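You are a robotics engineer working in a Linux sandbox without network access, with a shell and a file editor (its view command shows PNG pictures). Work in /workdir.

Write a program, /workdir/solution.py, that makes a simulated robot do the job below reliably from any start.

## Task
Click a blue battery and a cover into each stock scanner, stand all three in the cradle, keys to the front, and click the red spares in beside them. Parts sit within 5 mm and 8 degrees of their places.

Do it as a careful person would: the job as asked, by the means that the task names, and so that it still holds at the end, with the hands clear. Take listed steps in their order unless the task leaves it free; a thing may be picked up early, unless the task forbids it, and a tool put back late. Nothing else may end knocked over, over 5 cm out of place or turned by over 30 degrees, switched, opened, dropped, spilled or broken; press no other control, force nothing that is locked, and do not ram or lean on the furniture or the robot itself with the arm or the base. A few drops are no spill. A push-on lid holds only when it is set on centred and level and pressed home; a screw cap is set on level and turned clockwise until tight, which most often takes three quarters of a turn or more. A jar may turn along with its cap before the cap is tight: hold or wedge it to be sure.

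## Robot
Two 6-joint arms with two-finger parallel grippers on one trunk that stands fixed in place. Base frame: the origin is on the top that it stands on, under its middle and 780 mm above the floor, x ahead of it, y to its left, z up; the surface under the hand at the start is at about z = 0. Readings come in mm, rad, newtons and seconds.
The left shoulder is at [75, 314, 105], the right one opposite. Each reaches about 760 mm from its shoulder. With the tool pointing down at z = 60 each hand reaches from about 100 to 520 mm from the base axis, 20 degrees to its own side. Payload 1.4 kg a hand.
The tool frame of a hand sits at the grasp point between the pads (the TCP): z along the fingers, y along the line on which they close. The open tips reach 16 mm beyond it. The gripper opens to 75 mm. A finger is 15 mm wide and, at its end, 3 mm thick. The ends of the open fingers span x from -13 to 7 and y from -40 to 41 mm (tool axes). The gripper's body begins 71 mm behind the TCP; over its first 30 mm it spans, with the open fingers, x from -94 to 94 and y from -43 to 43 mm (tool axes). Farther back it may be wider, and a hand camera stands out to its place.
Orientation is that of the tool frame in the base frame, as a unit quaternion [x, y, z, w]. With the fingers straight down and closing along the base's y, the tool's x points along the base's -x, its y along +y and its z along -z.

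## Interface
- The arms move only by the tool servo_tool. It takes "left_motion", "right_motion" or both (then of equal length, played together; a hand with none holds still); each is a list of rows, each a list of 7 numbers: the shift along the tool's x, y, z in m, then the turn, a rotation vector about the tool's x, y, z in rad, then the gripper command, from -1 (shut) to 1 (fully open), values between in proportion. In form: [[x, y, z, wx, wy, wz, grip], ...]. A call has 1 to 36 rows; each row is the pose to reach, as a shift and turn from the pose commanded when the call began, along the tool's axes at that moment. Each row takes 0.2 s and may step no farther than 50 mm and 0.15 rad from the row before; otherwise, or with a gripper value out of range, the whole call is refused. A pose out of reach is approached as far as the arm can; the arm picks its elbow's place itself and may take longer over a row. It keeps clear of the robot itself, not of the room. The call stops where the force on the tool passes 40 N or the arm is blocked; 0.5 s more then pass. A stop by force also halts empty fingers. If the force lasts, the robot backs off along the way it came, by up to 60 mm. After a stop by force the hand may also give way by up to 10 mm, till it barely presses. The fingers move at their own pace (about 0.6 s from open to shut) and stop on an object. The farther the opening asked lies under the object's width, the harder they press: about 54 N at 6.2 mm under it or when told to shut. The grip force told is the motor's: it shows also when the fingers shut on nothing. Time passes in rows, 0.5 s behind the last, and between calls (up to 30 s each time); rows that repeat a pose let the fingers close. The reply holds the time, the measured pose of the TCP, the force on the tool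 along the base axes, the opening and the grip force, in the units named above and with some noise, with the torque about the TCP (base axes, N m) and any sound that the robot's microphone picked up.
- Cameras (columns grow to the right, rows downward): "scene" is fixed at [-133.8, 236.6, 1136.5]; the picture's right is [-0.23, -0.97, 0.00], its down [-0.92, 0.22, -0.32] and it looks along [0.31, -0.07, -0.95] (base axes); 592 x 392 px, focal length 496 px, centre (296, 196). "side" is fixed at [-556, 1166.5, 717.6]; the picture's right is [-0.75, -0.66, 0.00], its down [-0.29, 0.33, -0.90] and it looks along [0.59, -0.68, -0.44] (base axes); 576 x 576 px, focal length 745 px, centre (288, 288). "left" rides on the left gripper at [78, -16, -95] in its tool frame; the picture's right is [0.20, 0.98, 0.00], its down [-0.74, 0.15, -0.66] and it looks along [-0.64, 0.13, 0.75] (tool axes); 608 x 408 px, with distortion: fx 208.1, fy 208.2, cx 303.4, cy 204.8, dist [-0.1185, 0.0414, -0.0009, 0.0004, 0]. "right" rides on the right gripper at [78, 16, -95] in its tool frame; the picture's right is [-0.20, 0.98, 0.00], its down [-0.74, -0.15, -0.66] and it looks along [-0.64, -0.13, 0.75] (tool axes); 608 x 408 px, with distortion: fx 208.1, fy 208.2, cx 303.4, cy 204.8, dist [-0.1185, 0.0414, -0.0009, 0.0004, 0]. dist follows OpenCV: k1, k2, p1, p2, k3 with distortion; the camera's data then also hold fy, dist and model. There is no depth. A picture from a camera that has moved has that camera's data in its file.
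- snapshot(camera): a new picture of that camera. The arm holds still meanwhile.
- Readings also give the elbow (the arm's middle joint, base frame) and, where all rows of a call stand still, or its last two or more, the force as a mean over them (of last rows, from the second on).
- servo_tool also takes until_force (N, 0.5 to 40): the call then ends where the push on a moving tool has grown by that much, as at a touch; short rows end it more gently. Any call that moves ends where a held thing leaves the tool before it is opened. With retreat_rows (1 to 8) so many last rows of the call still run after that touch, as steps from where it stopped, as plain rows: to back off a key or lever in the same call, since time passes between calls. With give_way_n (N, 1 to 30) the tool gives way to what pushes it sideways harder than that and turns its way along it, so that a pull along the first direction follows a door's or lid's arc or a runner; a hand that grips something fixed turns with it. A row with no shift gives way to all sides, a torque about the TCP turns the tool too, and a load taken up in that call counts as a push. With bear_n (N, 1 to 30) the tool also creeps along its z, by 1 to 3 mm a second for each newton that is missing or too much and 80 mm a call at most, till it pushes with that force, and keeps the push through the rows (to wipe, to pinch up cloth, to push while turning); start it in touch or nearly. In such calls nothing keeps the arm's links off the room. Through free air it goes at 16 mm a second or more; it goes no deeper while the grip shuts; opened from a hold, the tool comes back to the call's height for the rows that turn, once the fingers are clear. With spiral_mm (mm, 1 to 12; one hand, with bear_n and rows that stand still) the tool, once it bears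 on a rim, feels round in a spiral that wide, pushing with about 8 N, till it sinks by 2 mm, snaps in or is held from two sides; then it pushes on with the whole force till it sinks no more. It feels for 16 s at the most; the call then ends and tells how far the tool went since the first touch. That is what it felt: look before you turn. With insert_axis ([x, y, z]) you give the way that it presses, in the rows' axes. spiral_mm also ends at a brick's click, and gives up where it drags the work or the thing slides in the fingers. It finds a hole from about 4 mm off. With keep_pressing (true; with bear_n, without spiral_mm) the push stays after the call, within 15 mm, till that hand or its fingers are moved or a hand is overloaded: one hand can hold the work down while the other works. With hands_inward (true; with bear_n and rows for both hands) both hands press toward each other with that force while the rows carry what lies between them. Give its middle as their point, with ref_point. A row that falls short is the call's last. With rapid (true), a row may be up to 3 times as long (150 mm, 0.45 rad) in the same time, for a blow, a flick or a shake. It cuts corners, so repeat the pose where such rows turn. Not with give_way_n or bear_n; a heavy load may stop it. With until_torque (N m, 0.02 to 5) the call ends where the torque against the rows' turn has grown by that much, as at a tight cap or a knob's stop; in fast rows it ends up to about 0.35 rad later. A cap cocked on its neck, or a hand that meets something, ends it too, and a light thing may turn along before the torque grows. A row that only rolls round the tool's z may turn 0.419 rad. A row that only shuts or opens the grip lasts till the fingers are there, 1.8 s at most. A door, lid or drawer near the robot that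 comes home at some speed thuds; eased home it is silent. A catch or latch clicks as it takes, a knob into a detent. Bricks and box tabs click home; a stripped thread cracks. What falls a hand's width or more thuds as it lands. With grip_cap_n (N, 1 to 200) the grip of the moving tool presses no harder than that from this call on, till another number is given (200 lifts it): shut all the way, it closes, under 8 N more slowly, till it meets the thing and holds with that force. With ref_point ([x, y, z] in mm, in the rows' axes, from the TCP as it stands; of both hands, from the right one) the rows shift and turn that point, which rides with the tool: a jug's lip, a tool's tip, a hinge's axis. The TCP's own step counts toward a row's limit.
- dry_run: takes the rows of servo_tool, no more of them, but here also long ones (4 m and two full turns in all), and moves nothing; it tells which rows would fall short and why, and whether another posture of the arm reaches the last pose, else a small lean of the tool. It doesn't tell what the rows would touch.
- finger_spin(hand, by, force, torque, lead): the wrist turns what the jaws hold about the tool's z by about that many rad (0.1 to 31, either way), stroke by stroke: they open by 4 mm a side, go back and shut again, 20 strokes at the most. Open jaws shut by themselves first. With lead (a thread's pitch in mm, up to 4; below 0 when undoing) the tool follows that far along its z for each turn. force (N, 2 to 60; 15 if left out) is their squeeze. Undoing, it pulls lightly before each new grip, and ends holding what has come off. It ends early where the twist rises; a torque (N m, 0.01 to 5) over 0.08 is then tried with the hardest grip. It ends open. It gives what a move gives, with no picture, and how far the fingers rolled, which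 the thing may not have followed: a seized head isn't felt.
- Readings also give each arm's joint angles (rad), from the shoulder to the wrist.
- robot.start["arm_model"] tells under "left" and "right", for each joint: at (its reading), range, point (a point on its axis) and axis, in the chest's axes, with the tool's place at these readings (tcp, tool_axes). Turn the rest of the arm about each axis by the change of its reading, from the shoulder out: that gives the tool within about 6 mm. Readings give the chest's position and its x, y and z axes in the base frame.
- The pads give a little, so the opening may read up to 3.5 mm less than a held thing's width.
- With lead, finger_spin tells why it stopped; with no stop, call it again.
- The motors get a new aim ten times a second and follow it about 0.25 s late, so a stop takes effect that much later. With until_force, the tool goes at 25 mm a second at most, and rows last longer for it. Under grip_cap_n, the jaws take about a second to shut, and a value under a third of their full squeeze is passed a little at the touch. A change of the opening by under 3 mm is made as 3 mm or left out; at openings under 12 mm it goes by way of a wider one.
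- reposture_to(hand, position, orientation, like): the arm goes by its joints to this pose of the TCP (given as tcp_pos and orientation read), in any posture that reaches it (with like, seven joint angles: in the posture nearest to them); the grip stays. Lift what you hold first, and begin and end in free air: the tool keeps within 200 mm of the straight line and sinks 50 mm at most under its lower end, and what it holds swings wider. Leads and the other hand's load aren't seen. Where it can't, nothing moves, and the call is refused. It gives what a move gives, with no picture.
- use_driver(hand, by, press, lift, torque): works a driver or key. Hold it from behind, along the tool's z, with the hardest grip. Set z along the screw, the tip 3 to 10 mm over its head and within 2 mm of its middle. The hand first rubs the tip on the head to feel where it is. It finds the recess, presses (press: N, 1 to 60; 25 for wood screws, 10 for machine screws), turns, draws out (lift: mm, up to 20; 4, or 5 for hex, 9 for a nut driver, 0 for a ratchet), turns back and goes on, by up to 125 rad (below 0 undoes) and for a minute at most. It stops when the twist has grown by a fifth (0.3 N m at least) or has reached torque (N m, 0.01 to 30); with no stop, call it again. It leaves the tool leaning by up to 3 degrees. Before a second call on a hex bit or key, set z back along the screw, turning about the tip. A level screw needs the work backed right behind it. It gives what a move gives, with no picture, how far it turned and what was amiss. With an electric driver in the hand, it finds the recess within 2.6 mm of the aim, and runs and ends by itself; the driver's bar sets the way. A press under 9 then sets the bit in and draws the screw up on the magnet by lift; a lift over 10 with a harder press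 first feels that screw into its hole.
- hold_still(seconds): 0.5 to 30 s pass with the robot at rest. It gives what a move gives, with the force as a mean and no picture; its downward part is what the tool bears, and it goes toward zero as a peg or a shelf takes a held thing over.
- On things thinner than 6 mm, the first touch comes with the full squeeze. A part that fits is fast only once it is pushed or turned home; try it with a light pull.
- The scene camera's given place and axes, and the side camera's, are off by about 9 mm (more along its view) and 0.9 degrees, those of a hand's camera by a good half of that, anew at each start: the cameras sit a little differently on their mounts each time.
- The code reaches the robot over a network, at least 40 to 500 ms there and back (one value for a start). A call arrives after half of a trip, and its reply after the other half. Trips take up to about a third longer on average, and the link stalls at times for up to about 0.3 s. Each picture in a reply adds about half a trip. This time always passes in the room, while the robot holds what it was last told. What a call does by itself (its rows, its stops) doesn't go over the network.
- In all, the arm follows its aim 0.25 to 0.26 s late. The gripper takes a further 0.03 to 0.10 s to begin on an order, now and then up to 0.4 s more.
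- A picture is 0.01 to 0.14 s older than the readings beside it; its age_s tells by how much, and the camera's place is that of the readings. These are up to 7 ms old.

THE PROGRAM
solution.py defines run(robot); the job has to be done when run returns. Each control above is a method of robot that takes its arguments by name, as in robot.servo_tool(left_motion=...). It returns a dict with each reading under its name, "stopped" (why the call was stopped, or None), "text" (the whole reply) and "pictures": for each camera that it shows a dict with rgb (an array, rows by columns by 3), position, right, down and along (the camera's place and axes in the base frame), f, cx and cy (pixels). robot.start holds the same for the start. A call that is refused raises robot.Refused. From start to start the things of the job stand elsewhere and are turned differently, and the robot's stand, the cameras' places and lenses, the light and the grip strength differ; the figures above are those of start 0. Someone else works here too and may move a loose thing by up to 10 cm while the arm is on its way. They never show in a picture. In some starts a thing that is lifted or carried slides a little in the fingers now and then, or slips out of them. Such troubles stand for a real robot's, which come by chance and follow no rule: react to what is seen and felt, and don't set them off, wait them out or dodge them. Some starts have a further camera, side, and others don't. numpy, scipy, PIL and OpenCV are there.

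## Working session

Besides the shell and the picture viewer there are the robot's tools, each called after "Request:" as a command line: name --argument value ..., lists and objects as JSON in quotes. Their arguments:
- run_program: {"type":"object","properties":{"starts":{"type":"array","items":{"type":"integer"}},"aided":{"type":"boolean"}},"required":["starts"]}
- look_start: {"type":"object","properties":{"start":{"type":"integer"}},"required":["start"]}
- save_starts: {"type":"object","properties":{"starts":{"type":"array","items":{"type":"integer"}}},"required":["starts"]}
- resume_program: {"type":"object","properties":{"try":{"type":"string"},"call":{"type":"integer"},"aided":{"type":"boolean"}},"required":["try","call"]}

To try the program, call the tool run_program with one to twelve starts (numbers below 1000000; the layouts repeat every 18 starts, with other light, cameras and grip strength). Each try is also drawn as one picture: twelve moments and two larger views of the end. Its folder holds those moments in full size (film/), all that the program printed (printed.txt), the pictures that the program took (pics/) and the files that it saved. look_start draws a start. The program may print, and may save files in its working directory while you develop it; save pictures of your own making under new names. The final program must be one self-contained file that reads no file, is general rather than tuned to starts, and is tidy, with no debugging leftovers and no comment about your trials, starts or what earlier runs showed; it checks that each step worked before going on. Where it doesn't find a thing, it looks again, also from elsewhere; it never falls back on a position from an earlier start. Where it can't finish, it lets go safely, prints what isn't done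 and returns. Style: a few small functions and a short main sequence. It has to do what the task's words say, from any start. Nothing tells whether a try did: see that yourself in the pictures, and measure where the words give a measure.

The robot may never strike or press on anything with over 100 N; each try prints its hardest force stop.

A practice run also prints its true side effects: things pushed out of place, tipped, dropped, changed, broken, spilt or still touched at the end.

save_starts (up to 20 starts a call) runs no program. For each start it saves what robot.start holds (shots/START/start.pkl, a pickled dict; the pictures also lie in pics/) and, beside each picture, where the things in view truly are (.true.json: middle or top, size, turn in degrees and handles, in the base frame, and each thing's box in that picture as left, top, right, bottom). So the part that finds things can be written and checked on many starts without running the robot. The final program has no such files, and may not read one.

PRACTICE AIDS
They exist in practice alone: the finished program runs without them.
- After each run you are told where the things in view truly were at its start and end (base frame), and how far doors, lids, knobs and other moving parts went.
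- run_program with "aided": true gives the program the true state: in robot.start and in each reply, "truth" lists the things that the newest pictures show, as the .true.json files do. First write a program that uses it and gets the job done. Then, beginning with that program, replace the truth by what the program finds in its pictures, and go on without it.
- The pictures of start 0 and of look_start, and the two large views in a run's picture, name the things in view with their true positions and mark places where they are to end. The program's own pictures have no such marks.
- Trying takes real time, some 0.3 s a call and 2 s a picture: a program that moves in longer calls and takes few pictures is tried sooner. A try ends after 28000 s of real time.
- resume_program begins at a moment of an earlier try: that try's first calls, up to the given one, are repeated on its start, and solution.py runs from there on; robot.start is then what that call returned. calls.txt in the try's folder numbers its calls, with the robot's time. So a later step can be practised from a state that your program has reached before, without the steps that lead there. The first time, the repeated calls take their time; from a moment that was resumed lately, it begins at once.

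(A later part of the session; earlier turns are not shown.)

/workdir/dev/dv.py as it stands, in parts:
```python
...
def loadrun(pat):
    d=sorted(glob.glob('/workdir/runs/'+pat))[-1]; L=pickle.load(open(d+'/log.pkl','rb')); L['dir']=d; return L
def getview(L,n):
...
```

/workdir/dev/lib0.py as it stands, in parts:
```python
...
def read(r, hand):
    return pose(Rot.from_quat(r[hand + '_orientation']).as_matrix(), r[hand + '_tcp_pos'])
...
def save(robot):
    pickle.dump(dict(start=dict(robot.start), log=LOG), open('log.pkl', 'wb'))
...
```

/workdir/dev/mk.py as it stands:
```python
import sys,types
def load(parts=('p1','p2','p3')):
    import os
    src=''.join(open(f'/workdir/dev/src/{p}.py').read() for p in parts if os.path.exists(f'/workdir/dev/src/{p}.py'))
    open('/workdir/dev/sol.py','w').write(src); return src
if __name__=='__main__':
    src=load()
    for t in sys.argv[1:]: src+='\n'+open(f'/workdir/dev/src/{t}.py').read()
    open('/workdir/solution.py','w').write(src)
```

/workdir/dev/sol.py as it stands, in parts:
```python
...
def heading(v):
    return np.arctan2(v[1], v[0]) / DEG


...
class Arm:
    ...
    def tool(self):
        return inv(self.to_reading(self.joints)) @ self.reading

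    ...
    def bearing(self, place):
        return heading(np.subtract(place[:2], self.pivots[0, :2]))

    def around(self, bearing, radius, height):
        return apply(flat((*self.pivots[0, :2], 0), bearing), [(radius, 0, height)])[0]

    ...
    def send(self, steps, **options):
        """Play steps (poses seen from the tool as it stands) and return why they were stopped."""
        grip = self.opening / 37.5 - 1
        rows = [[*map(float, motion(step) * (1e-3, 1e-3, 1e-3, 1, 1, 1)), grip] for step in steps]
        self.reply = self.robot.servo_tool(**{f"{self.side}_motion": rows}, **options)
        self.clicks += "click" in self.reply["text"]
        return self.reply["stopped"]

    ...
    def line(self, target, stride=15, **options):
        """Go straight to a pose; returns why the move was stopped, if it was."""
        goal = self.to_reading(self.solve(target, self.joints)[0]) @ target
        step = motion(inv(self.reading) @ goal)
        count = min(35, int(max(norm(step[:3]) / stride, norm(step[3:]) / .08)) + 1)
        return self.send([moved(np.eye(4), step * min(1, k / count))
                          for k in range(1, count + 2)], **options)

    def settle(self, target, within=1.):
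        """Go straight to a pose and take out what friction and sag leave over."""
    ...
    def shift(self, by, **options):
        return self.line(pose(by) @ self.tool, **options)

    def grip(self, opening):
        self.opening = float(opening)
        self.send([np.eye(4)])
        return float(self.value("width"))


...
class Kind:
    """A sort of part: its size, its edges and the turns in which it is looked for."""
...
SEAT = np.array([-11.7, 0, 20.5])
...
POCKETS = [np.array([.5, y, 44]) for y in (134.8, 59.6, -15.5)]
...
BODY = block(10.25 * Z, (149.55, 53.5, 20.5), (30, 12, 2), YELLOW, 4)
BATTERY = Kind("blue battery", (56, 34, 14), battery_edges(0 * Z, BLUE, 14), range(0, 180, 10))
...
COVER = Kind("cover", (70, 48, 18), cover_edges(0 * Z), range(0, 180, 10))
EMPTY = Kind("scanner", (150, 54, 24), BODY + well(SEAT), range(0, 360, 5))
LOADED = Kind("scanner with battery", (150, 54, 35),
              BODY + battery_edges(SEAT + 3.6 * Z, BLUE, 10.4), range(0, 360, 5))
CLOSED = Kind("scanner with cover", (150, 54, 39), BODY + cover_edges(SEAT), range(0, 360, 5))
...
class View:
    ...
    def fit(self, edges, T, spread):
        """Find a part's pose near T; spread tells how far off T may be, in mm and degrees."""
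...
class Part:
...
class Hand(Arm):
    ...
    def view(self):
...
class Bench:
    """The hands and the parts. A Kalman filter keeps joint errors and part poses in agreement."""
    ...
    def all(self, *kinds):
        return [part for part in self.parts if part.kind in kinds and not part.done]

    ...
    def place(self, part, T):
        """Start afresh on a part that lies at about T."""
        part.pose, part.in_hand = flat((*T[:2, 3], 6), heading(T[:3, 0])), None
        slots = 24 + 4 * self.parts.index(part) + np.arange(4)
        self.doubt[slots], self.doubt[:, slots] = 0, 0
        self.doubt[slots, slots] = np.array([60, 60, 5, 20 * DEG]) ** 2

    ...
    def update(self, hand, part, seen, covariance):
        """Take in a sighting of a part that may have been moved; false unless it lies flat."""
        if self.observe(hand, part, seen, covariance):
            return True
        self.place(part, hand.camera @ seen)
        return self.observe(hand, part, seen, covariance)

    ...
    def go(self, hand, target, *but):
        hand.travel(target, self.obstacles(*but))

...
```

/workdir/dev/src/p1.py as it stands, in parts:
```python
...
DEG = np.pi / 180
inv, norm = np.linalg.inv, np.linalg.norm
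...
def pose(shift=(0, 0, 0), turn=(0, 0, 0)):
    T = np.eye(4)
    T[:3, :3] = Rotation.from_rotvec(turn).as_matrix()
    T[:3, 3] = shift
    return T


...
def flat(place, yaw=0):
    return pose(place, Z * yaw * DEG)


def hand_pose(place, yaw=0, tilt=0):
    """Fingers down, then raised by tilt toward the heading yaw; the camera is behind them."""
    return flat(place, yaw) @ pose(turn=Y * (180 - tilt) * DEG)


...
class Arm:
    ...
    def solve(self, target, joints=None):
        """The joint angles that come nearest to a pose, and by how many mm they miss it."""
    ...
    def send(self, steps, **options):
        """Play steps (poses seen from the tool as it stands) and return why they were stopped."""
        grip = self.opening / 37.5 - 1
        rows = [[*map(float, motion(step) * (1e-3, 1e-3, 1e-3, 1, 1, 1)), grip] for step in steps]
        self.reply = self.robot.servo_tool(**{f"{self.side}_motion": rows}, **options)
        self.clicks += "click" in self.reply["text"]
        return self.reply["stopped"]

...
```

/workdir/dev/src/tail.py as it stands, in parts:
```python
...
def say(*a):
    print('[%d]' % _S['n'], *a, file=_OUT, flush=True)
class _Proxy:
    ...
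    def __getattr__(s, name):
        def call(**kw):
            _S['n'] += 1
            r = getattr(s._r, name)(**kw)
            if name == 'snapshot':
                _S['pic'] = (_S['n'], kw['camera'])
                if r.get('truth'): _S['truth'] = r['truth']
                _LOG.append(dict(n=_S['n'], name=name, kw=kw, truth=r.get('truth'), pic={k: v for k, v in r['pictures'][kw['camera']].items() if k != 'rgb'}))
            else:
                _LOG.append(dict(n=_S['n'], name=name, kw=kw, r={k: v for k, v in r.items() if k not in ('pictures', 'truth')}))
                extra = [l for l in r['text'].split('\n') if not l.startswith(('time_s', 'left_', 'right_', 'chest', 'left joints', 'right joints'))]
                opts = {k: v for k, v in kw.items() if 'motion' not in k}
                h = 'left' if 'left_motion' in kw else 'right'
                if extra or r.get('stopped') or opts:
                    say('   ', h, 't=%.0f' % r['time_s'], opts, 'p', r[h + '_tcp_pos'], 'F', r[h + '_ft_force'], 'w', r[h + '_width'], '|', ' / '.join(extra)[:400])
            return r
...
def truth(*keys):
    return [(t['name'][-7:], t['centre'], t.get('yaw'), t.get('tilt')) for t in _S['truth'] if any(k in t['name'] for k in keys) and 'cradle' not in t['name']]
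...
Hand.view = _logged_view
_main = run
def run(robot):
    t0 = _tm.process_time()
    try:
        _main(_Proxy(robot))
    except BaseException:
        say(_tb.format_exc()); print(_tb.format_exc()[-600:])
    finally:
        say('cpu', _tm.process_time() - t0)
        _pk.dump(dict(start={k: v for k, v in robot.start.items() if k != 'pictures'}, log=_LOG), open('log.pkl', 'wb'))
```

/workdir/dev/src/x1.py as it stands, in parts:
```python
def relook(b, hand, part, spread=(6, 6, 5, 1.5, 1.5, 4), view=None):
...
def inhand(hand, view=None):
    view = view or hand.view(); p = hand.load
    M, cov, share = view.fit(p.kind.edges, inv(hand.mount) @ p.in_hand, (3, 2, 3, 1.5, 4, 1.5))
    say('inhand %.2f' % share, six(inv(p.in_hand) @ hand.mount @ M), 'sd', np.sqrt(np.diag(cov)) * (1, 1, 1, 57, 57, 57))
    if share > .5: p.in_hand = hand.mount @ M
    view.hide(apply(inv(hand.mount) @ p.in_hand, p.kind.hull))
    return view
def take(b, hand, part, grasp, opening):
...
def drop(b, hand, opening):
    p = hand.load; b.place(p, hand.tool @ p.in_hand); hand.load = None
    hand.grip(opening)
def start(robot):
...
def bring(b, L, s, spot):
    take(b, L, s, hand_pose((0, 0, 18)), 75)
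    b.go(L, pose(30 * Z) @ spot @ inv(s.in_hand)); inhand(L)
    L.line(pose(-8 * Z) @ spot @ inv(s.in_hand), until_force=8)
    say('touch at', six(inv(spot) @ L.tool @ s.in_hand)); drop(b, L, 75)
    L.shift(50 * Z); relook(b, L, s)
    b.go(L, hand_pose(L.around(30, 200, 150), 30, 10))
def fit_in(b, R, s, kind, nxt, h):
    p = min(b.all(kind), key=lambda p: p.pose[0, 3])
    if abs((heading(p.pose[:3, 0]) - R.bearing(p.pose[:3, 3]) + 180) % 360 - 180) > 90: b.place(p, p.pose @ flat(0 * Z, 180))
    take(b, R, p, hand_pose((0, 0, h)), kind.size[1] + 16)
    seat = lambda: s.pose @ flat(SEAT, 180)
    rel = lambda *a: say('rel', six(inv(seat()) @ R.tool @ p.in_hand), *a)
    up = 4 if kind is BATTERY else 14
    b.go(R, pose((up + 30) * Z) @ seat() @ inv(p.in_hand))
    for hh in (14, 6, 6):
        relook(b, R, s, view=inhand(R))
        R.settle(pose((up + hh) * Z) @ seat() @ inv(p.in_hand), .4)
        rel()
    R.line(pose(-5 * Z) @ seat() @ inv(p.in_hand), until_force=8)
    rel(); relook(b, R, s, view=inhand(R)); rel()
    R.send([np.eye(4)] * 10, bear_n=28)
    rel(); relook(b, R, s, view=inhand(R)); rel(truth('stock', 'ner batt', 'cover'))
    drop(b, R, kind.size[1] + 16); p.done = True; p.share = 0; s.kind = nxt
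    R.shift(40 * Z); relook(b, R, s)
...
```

View /workdir/pics/leaf.png

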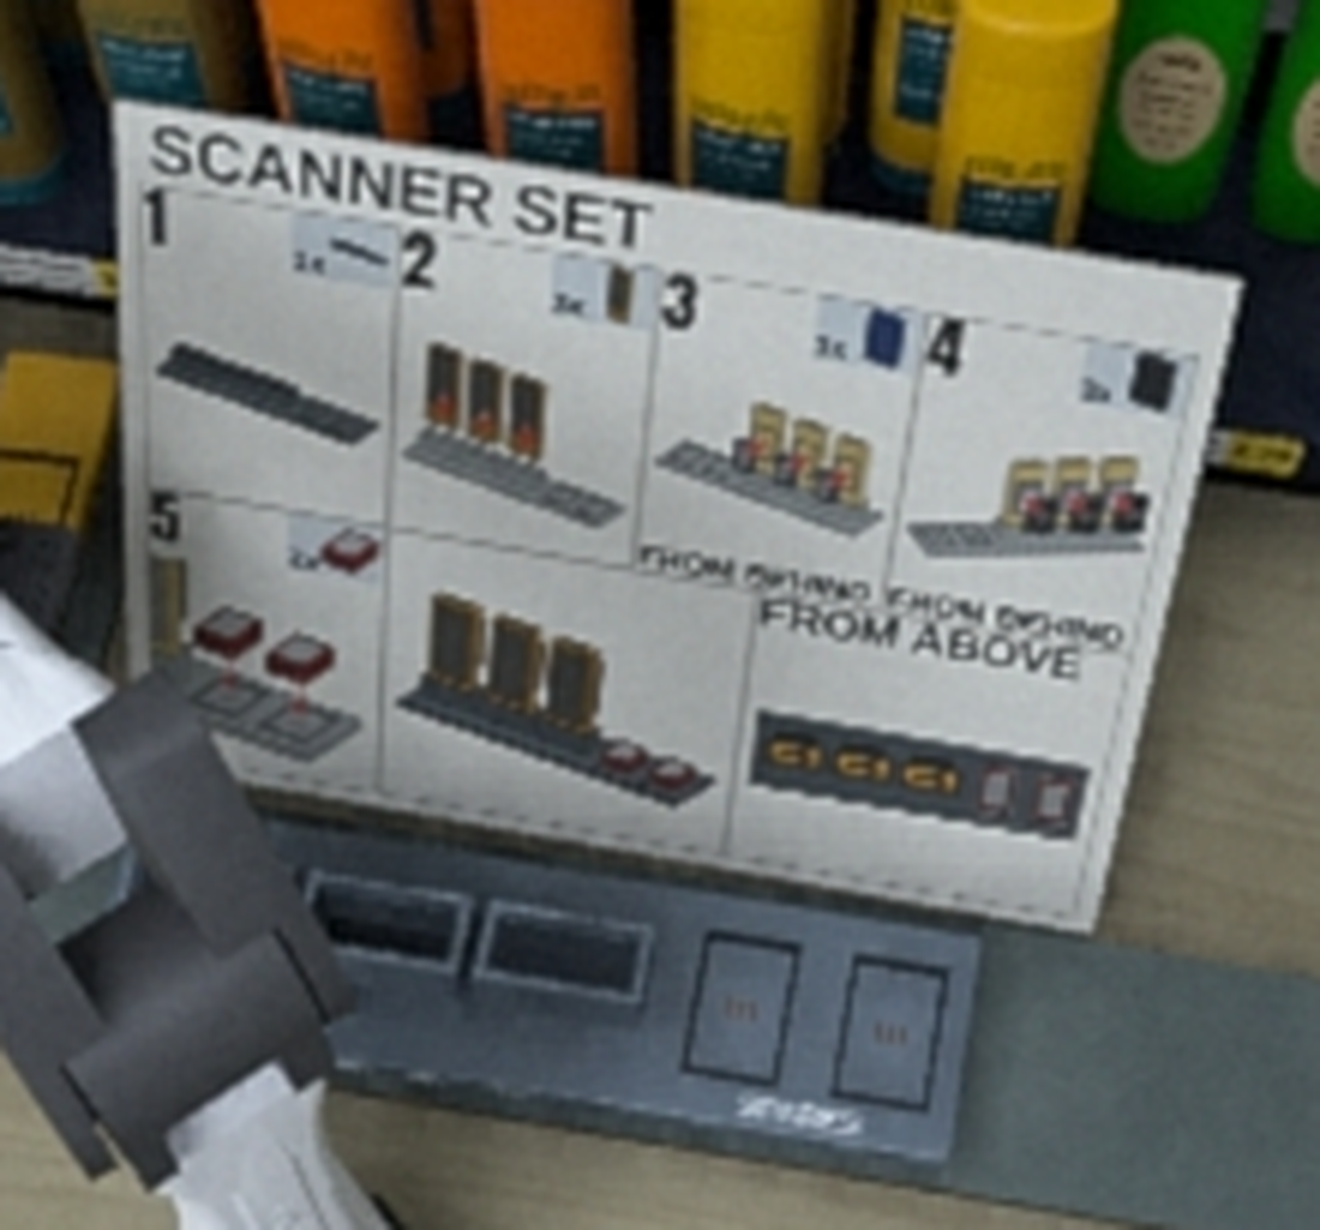

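```bash
cd /workdir/dev; cat > t23.py <<'E'
from dv import *
L=loadrun('008*')
ims=[]
for n in (48,60,67,69,72,108):
    v=getview(L,n)
    im=cv2.resize(np.clip(v.raw*1.5,0,255).astype(np.uint8)[40:300,170:420],None,fx=2.4,fy=2.4,interpolation=cv2.INTER_CUBIC); ims.append(im)
Image.fromarray(np.vstack([np.hstack(ims[:3]),np.hstack(ims[3:])])).save('/tmp/a.png')
E
rm -f /tmp/a.png; python3 t23.py
```

```text
(no output)
```

View /tmp/a.png

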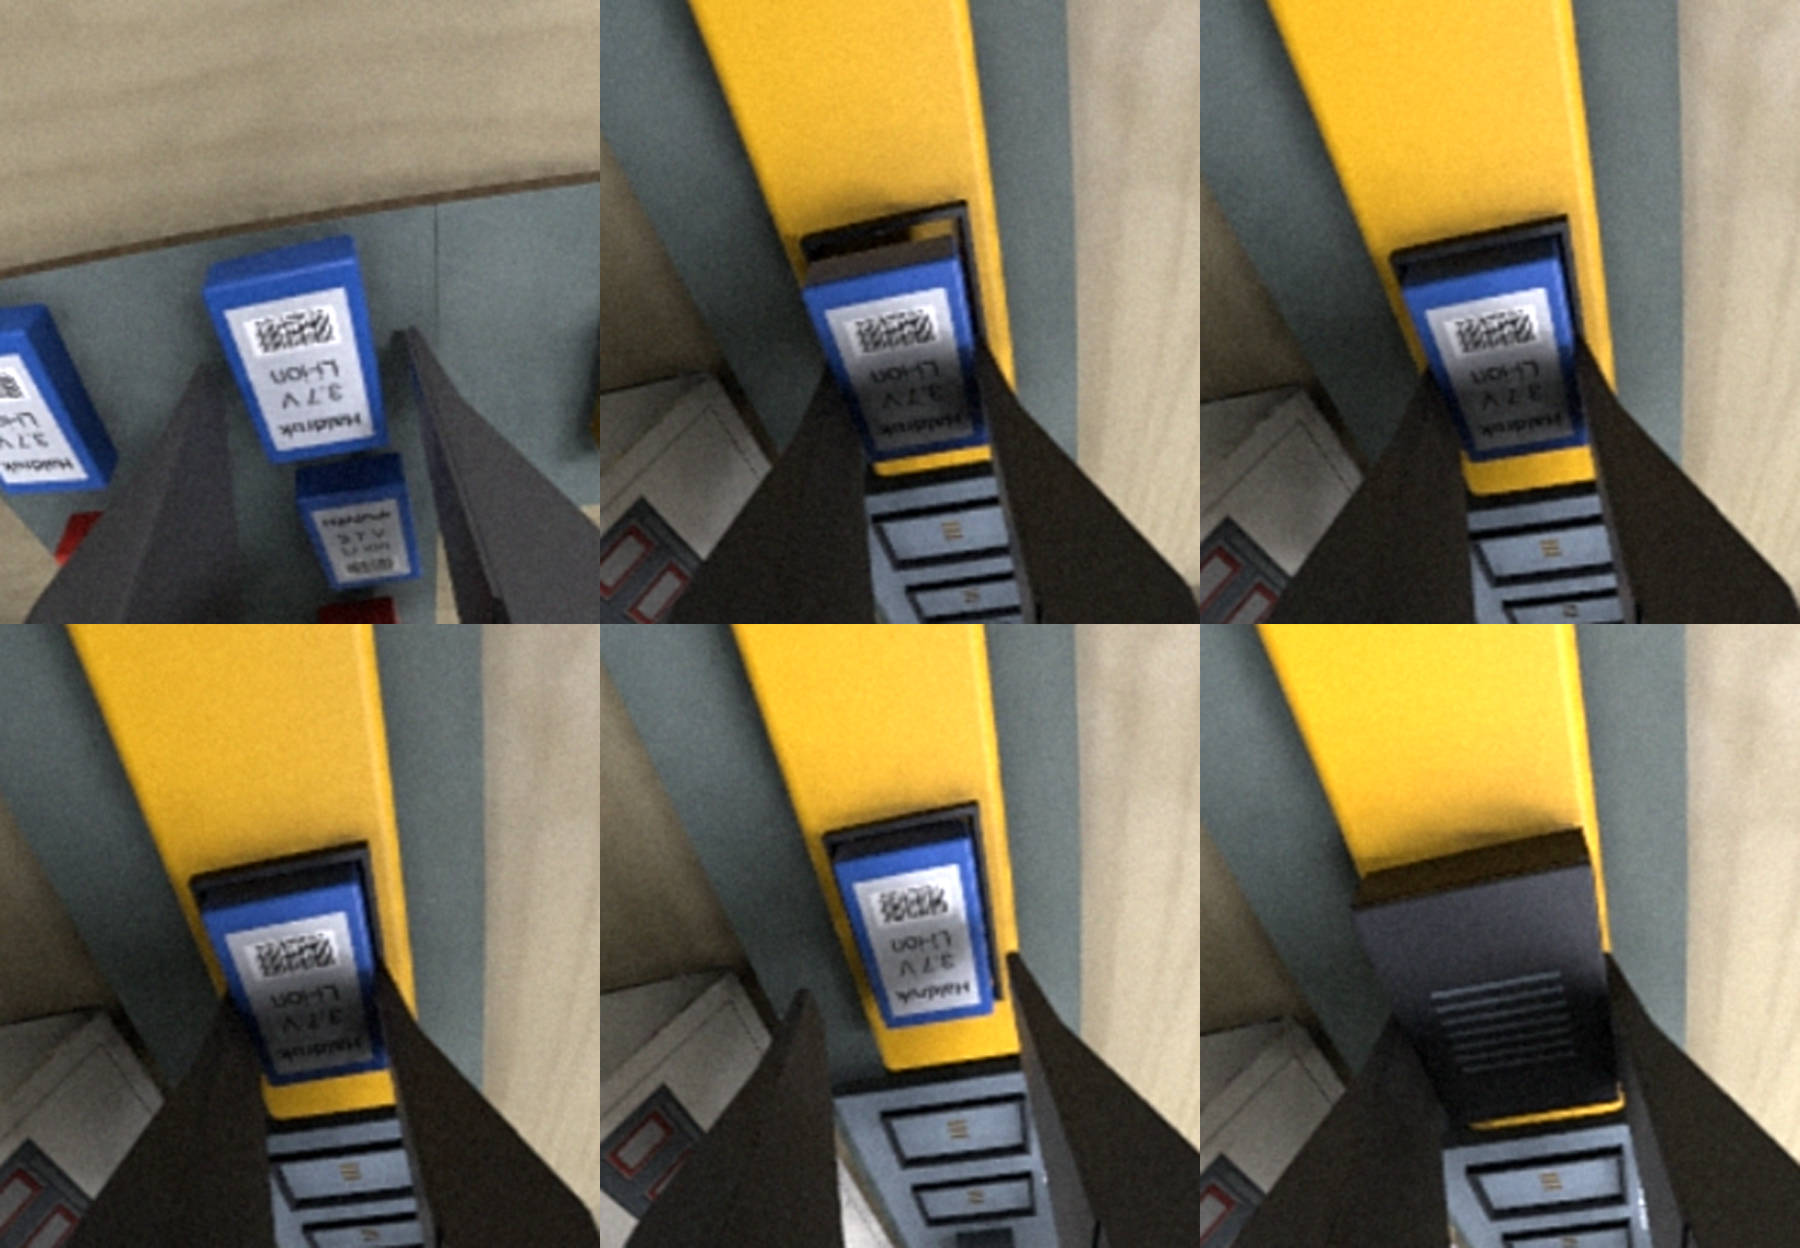

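```bash
cd /workdir; cat > solution.py <<'E'
import numpy as np
def run(robot):
    def show(tag, r):
        s = robot.snapshot(camera='right')
        print(tag, r['right_tcp_pos'], r['right_ft_force'], r.get('heard'), r['stopped'] and r['stopped'][:60], [(t['name'][-7:], t['centre'], t['foot_top_z'], t.get('tilt')) for t in s['truth'] if abs(t['centre'][1]) < 20])
    row = lambda x=0, z=0, g=-1, wy=0: [x/1e3, 0, z/1e3, 0, wy, 0, g]
    show('shut', robot.servo_tool(right_motion=[row()]))
    show('down', robot.servo_tool(right_motion=[row(z=10), row(z=20), row(z=30), row(z=40)], until_force=6))
    for n in (8, 14, 20, 30):
        show('bear %d' % n, robot.servo_tool(right_motion=[row()] * 12, bear_n=n))
    show('lift', robot.servo_tool(right_motion=[row(z=-10), row(z=-20), row(z=-30), row(z=-40)]))
E
```

```text
(no output)
```

Request:
resume_program --try "008_start6" --call 72 --aided true

```text
start 6: the program ran to its end; ended at 136 s after 14 calls; force stops 0; side effects: none; picture: runs/010_start6/film.png
truly, at the start (base frame, mm): stock scanner middle [425.0, 535.0, 21.0], turned -88.0 degrees; stock scanner middle [423.0, 635.0, 21.0], turned -93.0 degrees; stock scanner middle [263.0, 585.0, 21.0], turned -89.0 degrees; scanner battery middle [217.0, -160.0, 15.0], turned -87.0 degrees; scanner battery middle [219.0, -240.0, 15.0], turned -94.0 degrees; scanner battery middle [289.0, -153.0, 15.0], turned 94.0 degrees; spare battery middle [301.0, -240.0, 18.0], turned -92.0 degrees; spare battery middle [381.0, -160.0, 18.0], turned -85.0 degrees; battery cover middle [381.0, -245.0, 17.0], turned -90.0 degrees; battery cover middle [467.0, -162.0, 17.0], turned -90.0 degrees; battery cover middle [469.0, -245.0, 17.0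], turned -90.0 degrees; rubber stamp middle [250.0, -320.0, 39.0], turned -90.0 degrees; price checker middle [612.0, -345.0, 104.0], turned -90.0 degrees; block of goods-in forms middle [265.0, -460.0, 5.0], turned -90.0 degrees; scanner cradle middle [243.0, 270.0, 30.0], turned -90.0 degrees; shampoo bottle middle [655.0, -181.0, 160.0], turned -88.0 degrees
truly, at the end (base frame, mm): stock scanner middle [425.0, 535.0, 21.0], turned -88.0 degrees; stock scanner middle [423.0, 635.0, 21.0], turned -93.0 degrees; stock scanner middle [236.0, -5.0, 21.0], turned 180.0 degrees; scanner battery middle [236.0, 7.0, 35.0], turned 0.0 degrees; scanner battery middle [219.0, -240.0, 15.0], turned -94.0 degrees; scanner battery middle [289.0, -153.0, 15.0], turned 94.0 degrees; spare battery middle [301.0, -240.0, 18.0], turned -92.0 degrees; spare battery middle [381.0, -160.0, 18.0], turned -85.0 degrees; battery cover middle [381.0, -245.0, 17.0], turned -90.0 degrees; battery cover middle [467.0, -162.0, 17.0], turned -90.0 degrees; battery cover middle [469.0, -245.0, 17.0], turned -90.0 degrees; scanner cradle middle [243.0, 270.0, 30.0], turned -90.0 degrees; kit board middle [345.0, 200.0, 4.0], turned -90.0 degrees; leaflet middle [408.0, 237.0, 133.0], turned -89.0 degrees; rubber stamp middle [250.0, -320.0, 39.0], turned -90.0 degrees; conditioner bottle middle [577.0, 409.0, 161.0], turned -90.0 degrees
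shut [239.6, 20.7, 75.6] [-1.7, -2.1, -0.1] None None [('scanner', [236.0, -5.0, 21.0], [8.0, 33.0], 0), ('battery', [237.0, 7.0, 36.0], [29.0, 43.0], 0)]
down [239.2, 20.0, 63.4] [-0.6, -0.9, -0.3] None stopped in row 3 (right hand): the force on the tool changed [('scanner', [236.0, -5.0, 21.0], [8.0, 33.0], 0), ('battery', [237.0, 7.0, 36.0], [29.0, 43.0], 0)]
bear 8 [239.8, 19.6, 62.0] [0.2, 0.3, 8.1] None None [('scanner', [236.0, -5.0, 21.0], [8.0, 33.0], 0), ('battery', [237.0, 7.0, 36.0], [29.0, 43.0], 0)]
bear 14 [239.5, 19.5, 60.6] [0.1, 1.7, 13.4] snap None [('scanner', [236.0, -5.0, 20.0], [8.0, 33.0], 0), ('battery', [236.0, 7.0, 35.0], [28.0, 42.0], 0)]
bear 20 [239.3, 19.1, 59.9] [-0.3, 1.9, 21.7] None None [('scanner', [236.0, -5.0, 20.0], [8.0, 33.0], 0), ('battery', [236.0, 7.0, 35.0], [28.0, 42.0], 0)]
bear 30 [238.5, 17.2, 55.7] [-1.2, 3.6, 29.4] None None [('scanner', [236.0, -5.0, 20.0], [8.0, 33.0], 0), ('battery', [236.0, 7.0, 35.0], [28.0, 42.0], 0)]
lift [239.6, 19.9, 78.9] [0.1, 1.2, -1.0] None None [('scanner', [236.0, -5.0, 21.0], [8.0, 33.0], 0), ('battery', [236.0, 7.0, 35.0], [28.0, 42.0], 0)]
```

```bash
cd /workdir/dev
python3 - <<'E'
s=open('src/tail.py').read()
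s=s.replace("""            _S['n'] += 1
            r =""","""            _checkpoint(); _S['n'] += 1
            r =""")
s=s.replace("""_main = run
""","""import copy as _cp, glob as _gl
_STATES = {}; _init = Bench.__init__
def _bench_init(self, robot):
    _init(self, robot); _S['bench'] = self
Bench.__init__ = _bench_init
def _enc(v, b):
    if isinstance(v, Kind): return ('KIND', next(k for k, x in globals().items() if x is v))
    if isinstance(v, Part): return ('PART', b.parts.index(v)) if v in b.parts else None
    if isinstance(v, Arm): return ('HAND', b.hands.index(v))
    if isinstance(v, list): return [_enc(x, b) for x in v]
    if isinstance(v, np.ndarray): return np.float32(v) if v.size > 999 else v.copy()
    if isinstance(v, dict): return {k: _enc(x, b) for k, x in v.items() if k not in ('pictures', 'truth')}
    return v
def _dec(v, b):
    if isinstance(v, tuple) and len(v) == 2 and isinstance(v[0], str): return {'KIND': globals(), 'PART': b.parts, 'HAND': b.hands}[v[0]][v[1]]
    if isinstance(v, list): return [_dec(x, b) for x in v]
    if isinstance(v, np.ndarray) and v.dtype == np.float32: return np.float64(v)
    return v
def _checkpoint():
    b = _S.get('bench')
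    if b is None: return
    skip = ('robot', 'finger_pictures', 'hands', 'parts', 'left', 'right', 'twists', 'limits', 'pivots', 'axes', 'zero', 'home', 'other', 'bench')
    d = lambda o: {k: _enc(v, b) for k, v in vars(o).items() if k not in skip}
    _STATES[_S['n']] = dict(bench=d(b), hands=[d(h) for h in b.hands], parts=[d(p) for p in b.parts])
def restore(robot, pattern, n):
    L = _pk.load(open(sorted(_gl.glob('/workdir/runs/' + pattern + '/log.pkl'))[-1], 'rb')); st = L['states'][n]
    robot.start = _S['start'] = L['start']; _S['n'] = n
    b = Bench(robot); b.parts += [Part(None, None) for _ in st['parts']]
    for o, d in zip([b, *b.hands, *b.parts], [st['bench'], *st['hands'], *st['parts']]):
        vars(o).update({k: _dec(v, b) for k, v in d.items()})
    for h in b.hands: h.finger_pictures = [None] * 99
    return b
_main = run
""")
s=s.replace("""        _pk.dump(dict(start={k: v for k, v in robot.start.items() if k != 'pictures'}, log=_LOG)""","""        _checkpoint(); st = dict(_S.get('start') or robot.start)
        st['pictures'] = {k: {a: x for a, x in p.items() if a != 'rgb'} for k, p in st.get('pictures', {}).items()}
        _pk.dump(dict(start=st, log=_LOG, states=_STATES)""")
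s=s.replace("'left joints', 'right joints'))]","'left joints', 'right joints'))]\n                extra = [l.replace('the force on the tool changed by as much as was asked; the commanded pose now lies on the row\\'s line, as far along as the tool got', 'TOUCH') for l in extra]")
s=s.replace("""if r.get('truth'): _S['truth'] = r['truth']""","""if r.get('truth'): _S['truth'] = r['truth']
                if r.get('heard'): say('   heard in snapshot', r['heard'])""")
open('src/tail.py','w').write(s)
s=open('src/p1.py').read()
s=s.replace('''self.clicks += "click" in self.reply["text"]''','''self.clicks += "snap" in str(self.reply.get("heard"))''')
open('src/p1.py','w').write(s)
E
cat > t24.py <<'E'
from dv import *
class Rb: pass
rb=Rb(); rb.start=pickle.load(open('/workdir/shots/6/start.pkl','rb'))
b=Bench(rb); L,R=b.hands
print(L.limits/DEG)
for y in (254,329,404):
  for z in (150,200,215):
    print('ins',y,z,[(t,round(L.solve(hand_pose((243,y,z),0,t))[1])) for t in (0,5,10,15,20,25,30,40)], (L.solve(hand_pose((243,y,z),0,20))[0]/DEG).round())
for x in (160,200,243):
 for y in (0,60):
  for t in (60,70,80,90):
    q,m=R.solve(hand_pose((x,y,130),90,t)); 
    S=hand_pose((x,y,130),90,t)@inv(flat((15,0,18),180)@hand_pose((0,0,0)))
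    G=pose((-58,0,10),Y*(-90*DEG))@hand_pose((0,0,0),0,20)
    ql,ml=L.solve(S@G)
    print(x,y,t,(q/DEG).round(),round(m),'|',(S@G)[:3,2].round(2),(S@G)[:3,0].round(2),(S@G)[:3,3].round(),(ql/DEG).round(),round(ml))
E
python3 t24.py
```

```text
[[-148.  173.]
 [ -88.  118.]
 [   2.  175.]
 [ -88.   88.]
 [   2.  178.]
 [-118.  118.]]
ins 254 150 [(0, 0), (5, 0), (10, 0), (15, 0), (20, 0), (25, 0), (30, 0), (40, 0)] [ 15. -27. 119.  68.  95.  14.]
ins 254 200 [(0, 40), (5, 18), (10, 0), (15, 0), (20, 0), (25, 0), (30, 0), (40, 0)] [ 15. -23. 105.  79.  95.  14.]
ins 254 215 [(0, 62), (5, 39), (10, 17), (15, 0), (20, 0), (25, 0), (30, 0), (40, 0)] [ 15. -22. 101.  82.  95.  14.]
ins 329 150 [(0, 0), (5, 0), (10, 0), (15, 0), (20, 0), (25, 0), (30, 0), (40, 0)] [-10. -27. 119.  68.  87.  -9.]
ins 329 200 [(0, 40), (5, 19), (10, 0), (15, 0), (20, 0), (25, 0), (30, 0), (40, 0)] [-10. -24. 106.  79.  87.  -9.]
ins 329 215 [(0, 63), (5, 39), (10, 17), (15, 0), (20, 0), (25, 0), (30, 0), (40, 0)] [-10. -23. 101.  82.  87.  -9.]
ins 404 150 [(0, 0), (5, 0), (10, 0), (15, 0), (20, 0), (25, 0), (30, 0), (40, 0)] [-32. -21. 115.  68.  80. -30.]
ins 404 200 [(0, 38), (5, 17), (10, 0), (15, 0), (20, 0), (25, 0), (30, 0), (40, 0)] [-32. -18. 102.  79.  80. -30.]
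ins 404 215 [(0, 61), (5, 38), (10, 17), (15, 0), (20, 0), (25, 0), (30, 0), (40, 0)] [-32. -17.  97.  82.  80. -30.]
160 0 60 [ 61. -28. 142.   9.  65. -16.] 0 | [-0.   -0.77 -0.64] [ 0.    0.64 -0.77] [160.  43. 189.] [ 58. -30. 123.  42.  66. -22.] 0
160 0 70 [ 58. -33. 153.  -7.  60. -12.] 0 | [-0.   -0.64 -0.77] [ 0.    0.77 -0.64] [160.  32. 196.] [ 63. -20. 111.  53.  73. -22.] 0
160 0 80 [ 55. -33. 162. -27.  56.  -7.] 0 | [ 0.   -0.5  -0.87] [ 0.    0.87 -0.5 ] [160.  21. 201.] [ 67.  -9.  98.  64.  79. -20.] 0
160 0 90 [ 53. -26. 171. -56.  53.  -0.] 0 | [ 0.   -0.34 -0.94] [ 0.    0.94 -0.34] [160.   8. 203.] [ 70.   2.  84.  75.  83. -19.] 0
160 60 60 [ 67. -15. 135.   2.  70. -12.] 0 | [-0.   -0.77 -0.64] [ 0.    0.64 -0.77] [160. 103. 189.] [ 44. -39. 125.  54.  57. -33.] 0
160 60 70 [ 65. -17. 145. -16.  67.  -9.] 0 | [-0.   -0.64 -0.77] [ 0.    0.77 -0.64] [160.  92. 196.] [ 53. -30. 116.  61.  67. -30.] 0
160 60 80 [ 64. -16. 154. -37.  64.  -5.] 0 | [ 0.   -0.5  -0.87] [ 0.    0.87 -0.5 ] [160.  81. 201.] [ 60. -20. 106.  68.  76. -26.] 0
160 60 90 [ 63.  -9. 162. -63.  63.  -0.] 0 | [ 0.   -0.34 -0.94] [ 0.    0.94 -0.34] [160.  68. 203.] [ 65. -10.  95.  76.  82. -23.] 0
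200 0 60 [ 52. -22. 138.  10.  58. -21.] 0 | [-0.   -0.77 -0.64] [ 0.    0.64 -0.77] [200.  43. 189.] [ 48. -24. 119.  43.  59. -30.] 0
200 0 70 [ 49. -25. 148.  -7.  52. -17.] 0 | [-0.   -0.64 -0.77] [ 0.    0.77 -0.64] [200.  32. 196.] [ 54. -15. 107.  54.  68. -29.] 0
200 0 80 [ 46. -25. 158. -30.  47. -10.] 0 | [ 0.   -0.5  -0.87] [ 0.    0.87 -0.5 ] [200.  21. 201.] [ 59.  -5.  94.  65.  75. -27.] 0
200 0 90 [ 44. -16. 167. -61.  44.  -0.] 0 | [ 0.   -0.34 -0.94] [ 0.    0.94 -0.34] [200.   8. 203.] [ 63.   6.  80.  76.  81. -25.] 0
200 60 60 [ 60. -10. 131.   3.  64. -16.] 0 | [-0.   -0.77 -0.64] [ 0.    0.64 -0.77] [200. 103. 189.] [ 35. -31. 121.  56.  51. -43.] 0
200 60 70 [ 57. -13. 141. -15.  60. -12.] 0 | [-0.   -0.64 -0.77] [ 0.    0.77 -0.64] [200.  92. 196.] [ 44. -24. 112.  62.  62. -39.] 0
200 60 80 [ 56. -11. 150. -37.  56.  -7.] 0 | [ 0.   -0.5  -0.87] [ 0.    0.87 -0.5 ] [200.  81. 201.] [ 51. -15. 102.  69.  72. -35.] 0
200 60 90 [ 54.  -3. 158. -64.  54.  -0.] 0 | [ 0.   -0.34 -0.94] [ 0.    0.94 -0.34] [200.  68. 203.] [ 57.  -5.  91.  77.  79. -31.] 0
243 0 60 [ 44. -14. 133.  12.  52. -27.] 0 | [-0.   -0.77 -0.64] [ 0.    0.64 -0.77] [243.  43. 189.] [ 41. -16. 113.  45.  54. -37.] 0
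243 0 70 [ 41. -17. 142.  -6.  45. -22.] 0 | [-0.   -0.64 -0.77] [ 0.    0.77 -0.64] [243.  32. 196.] [ 47.  -9. 101.  56.  64. -36.] 0
243 0 80 [ 38. -15. 152. -31.  39. -12.] 0 | [ 0.   -0.5  -0.87] [ 0.    0.87 -0.5 ] [243.  21. 201.] [ 52.   1.  88.  67.  72. -34.] 0
243 0 90 [ 36.  -6. 160. -64.  36.  -0.] 0 | [ 0.   -0.34 -0.94] [ 0.    0.94 -0.34] [243.   8. 203.] [ 56.  11.  74.  78.  79. -32.] 0
243 60 60 [ 52.  -5. 125.   5.  58. -21.] 0 | [-0.   -0.77 -0.64] [ 0.    0.64 -0.77] [243. 103. 189.] [ 28. -22. 115.  57.  47. -50.] 0
243 60 70 [ 50.  -6. 135. -14.  53. -16.] 0 | [-0.   -0.64 -0.77] [ 0.    0.77 -0.64] [243.  92. 196.] [ 36. -16. 106.  63.  59. -46.] 0
243 60 80 [ 48.  -5. 145. -37.  49.  -9.] 0 | [ 0.   -0.5  -0.87] [ 0.    0.87 -0.5 ] [243.  81. 201.] [ 44.  -8.  96.  70.  69. -42.] 0
243 60 90 [ 47.   3. 152. -64.  47.  -0.] 0 | [ 0.   -0.34 -0.94] [ 0.    0.94 -0.34] [243.  68. 203.] [ 50.   1.  85.  78.  77. -38.] 0
```

```bash
cd /workdir/dev; python3 - <<'E'
s=open('src/x1.py').read()
a=s.index('def fit_in')
s=s[:a]+'''def press(b, R, top):
    c = R.clicks
    R.settle(pose(30 * Z) @ top); R.grip(0)
    R.settle(pose(22 * Z) @ top)
    R.line(pose(8 * Z) @ top, until_force=6); say('touch', six(inv(top) @ R.tool))
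    for n in (14, 22, 30):
        if R.clicks == c: R.send([np.eye(4)] * 10, bear_n=n)
    R.shift(45 * Z)
def fit_in(b, R, s, kind, nxt, h):
    p = min(b.all(kind), key=lambda p: p.pose[0, 3])
    if abs((heading(p.pose[:3, 0]) - R.bearing(p.pose[:3, 3]) + 180) % 360 - 180) > 90: b.place(p, p.pose @ flat(0 * Z, 180))
    take(b, R, p, hand_pose((0, 0, h)), kind.size[1] + 16)
    seat = lambda: s.pose @ flat(SEAT, 180)
    rel = lambda *a: say('rel', six(inv(seat()) @ R.tool @ p.in_hand), *a)
    up = 4 if kind is BATTERY else 14
    b.go(R, pose((up + 30) * Z) @ seat() @ inv(p.in_hand))
    for hh in (8, 4):
        relook(b, R, s, view=inhand(R))
        R.settle(pose((up + hh) * Z) @ seat() @ inv(p.in_hand), .6)
        rel()
    R.line(pose(-5 * Z) @ seat() @ inv(p.in_hand), until_force=8)
    rel(); relook(b, R, s, view=inhand(R)); rel(truth('stock', 'ner batt', 'cover'))
    drop(b, R, kind.size[1] + 16); p.done = True; p.share = 0; s.kind = nxt
    press(b, R, seat() @ hand_pose((0, 0, kind.size[2])))
    R.grip(60); relook(b, R, s)
KEYS = Kind('keys', (150, 54, 39), BODY, range(0, 360, 5))
def hand_over(b, L, R, s, cr):
    take(b, R, s, hand_pose((15, 0, 18), 180), 68)
    b.go(R, cr.pose @ hand_pose((-25, -260, 122), 90, 65)); inhand(R)
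    G = pose((-58, 0, 10), -Y * 90 * DEG) @ hand_pose((0, 0, 0), 0, 20)
    S = R.tool @ s.in_hand
    b.go(L, S @ G @ pose(-80 * Z))
    for back in (45, 25, 0, 0):
        v = L.view(); M, cov, share = v.fit(KEYS.edges, inv(L.camera) @ S, (10, 10, 10, 3, 3, 3) if back == 45 else (3, 3, 3, 1, 1, 1))
        say('keys %.2f' % share, six(inv(S) @ L.camera @ M), np.sqrt(np.diag(cov)) * (1, 1, 1, 57, 57, 57), truth('stock')); S = L.camera @ M
        L.settle(S @ G @ pose(-back * Z))
    say('width', L.grip(0)); held = inv(L.tool) @ S
    R.grip(75); R.load = None; L.load = s; s.in_hand = held; s.kind = KEYS
    R.line(R.tool @ pose(-50 * Z)); inhand(L)
    b.go(R, hand_pose(R.around(30, 260, 150), 30, 10))
def stand(b, L, s, cr):
    seat = lambda: cr.pose @ pose(POCKETS[0] + (0, 0, 75 - 32), Y * 90 * DEG) @ pose(-10.25 * Z)
    rel = lambda *a: say('rel', six(inv(seat()) @ L.tool @ s.in_hand), *a)
    b.go(L, pose(55 * Z) @ seat() @ inv(s.in_hand))
    for hh in (42, 38):
        relook(b, L, cr, view=inhand(L))
        L.settle(pose(hh * Z) @ seat() @ inv(s.in_hand), .6); rel(truth('stock'))
    L.line(pose(-8 * Z) @ seat() @ inv(s.in_hand), until_force=8); rel()
    relook(b, L, cr, view=inhand(L)); rel(truth('stock'))
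    L.send([np.eye(4)] * 10, bear_n=20, insert_axis=list(L.tool[:3, :3].T @ -Z)); rel()
    relook(b, L, cr, view=inhand(L)); rel(truth('stock'))
    L.shift(8 * Z); L.grip(75); L.load = None; L.shift(50 * Z); L.view(); say(truth('stock'))
def run(robot):
    b, L, R, cr = start(robot)
    s = min(b.all(EMPTY), key=lambda p: p.pose[0, 3])
    bring(b, L, s, cr.pose @ flat((0, -280, 0), -90))
    fit_in(b, R, s, BATTERY, LOADED, 23)
    fit_in(b, R, s, COVER, CLOSED, 21)
    hand_over(b, L, R, s, cr)
    stand(b, L, s, cr)
'''
open('src/x1.py','w').write(s)
E
python3 mk.py x1 tail
```

```text
(no output)
```

Request:
run_program --starts '[6]' --aided true

```text
start 6: the program ran to its end; ended at 245 s after 164 calls; force stops 0; side effects: none; picture: runs/011_start6/film.png
truly, at the start (base frame, mm): stock scanner middle [425.0, 535.0, 21.0], turned -88.0 degrees; stock scanner middle [423.0, 635.0, 21.0], turned -93.0 degrees; stock scanner middle [263.0, 585.0, 21.0], turned -89.0 degrees; scanner battery middle [217.0, -160.0, 15.0], turned -87.0 degrees; scanner battery middle [219.0, -240.0, 15.0], turned -94.0 degrees; scanner battery middle [289.0, -153.0, 15.0], turned 94.0 degrees; spare battery middle [301.0, -240.0, 18.0], turned -92.0 degrees; spare battery middle [381.0, -160.0, 18.0], turned -85.0 degrees; battery cover middle [381.0, -245.0, 17.0], turned -90.0 degrees; battery cover middle [467.0, -162.0, 17.0], turned -90.0 degrees; battery cover middle [469.0, -245.0, 17.0], turned -90.0 degrees; rubber stamp middle [250.0, -320.0, 39.0], turned -90.0 degrees; price checker middle [612.0, -345.0, 104.0], turned -90.0 degrees; block of goods-in forms middle [265.0, -460.0, 5.0], turned -90.0 degrees; scanner cradle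 middle [243.0, 270.0, 30.0], turned -90.0 degrees; shampoo bottle middle [655.0, -181.0, 160.0], turned -88.0 degrees
truly, at the end (base frame, mm): stock scanner middle [425.0, 535.0, 21.0], turned -88.0 degrees; stock scanner middle [423.0, 635.0, 21.0], turned -93.0 degrees; stock scanner middle [245.0, 405.0, 95.0], turned -90.0 degrees; scanner battery middle [219.0, -240.0, 15.0], turned -94.0 degrees; scanner battery middle [289.0, -153.0, 15.0], turned 94.0 degrees; spare battery middle [301.0, -240.0, 18.0], turned -92.0 degrees; spare battery middle [381.0, -160.0, 18.0], turned -85.0 degrees; battery cover middle [262.0, 405.0, 106.0], turned 90.0 degrees; battery cover middle [467.0, -162.0, 17.0], turned -90.0 degrees; battery cover middle [469.0, -245.0, 17.0], turned -90.0 degrees; rubber stamp middle [250.0, -320.0, 39.0], turned -90.0 degrees; scanner cradle middle [243.0, 270.0, 30.0], turned -90.0 degrees; leaflet middle [408.0, 237.0, 133.0], turned -89.0 degrees; kit board middle [345.0, 200.0, 4.0], turned -90.0 degrees; conditioner bottle middle [577.0, 409.0, 161.0], turned -90.0 degrees; block of goods-in forms middle [265.0, -460.0, 5.0], turned -90.0 degrees
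truly, parts that move: price checker switch slides from 0 (shut) to 14 (open) mm: 0 at the start, 0 to 0 on the way, 0 at the end
```

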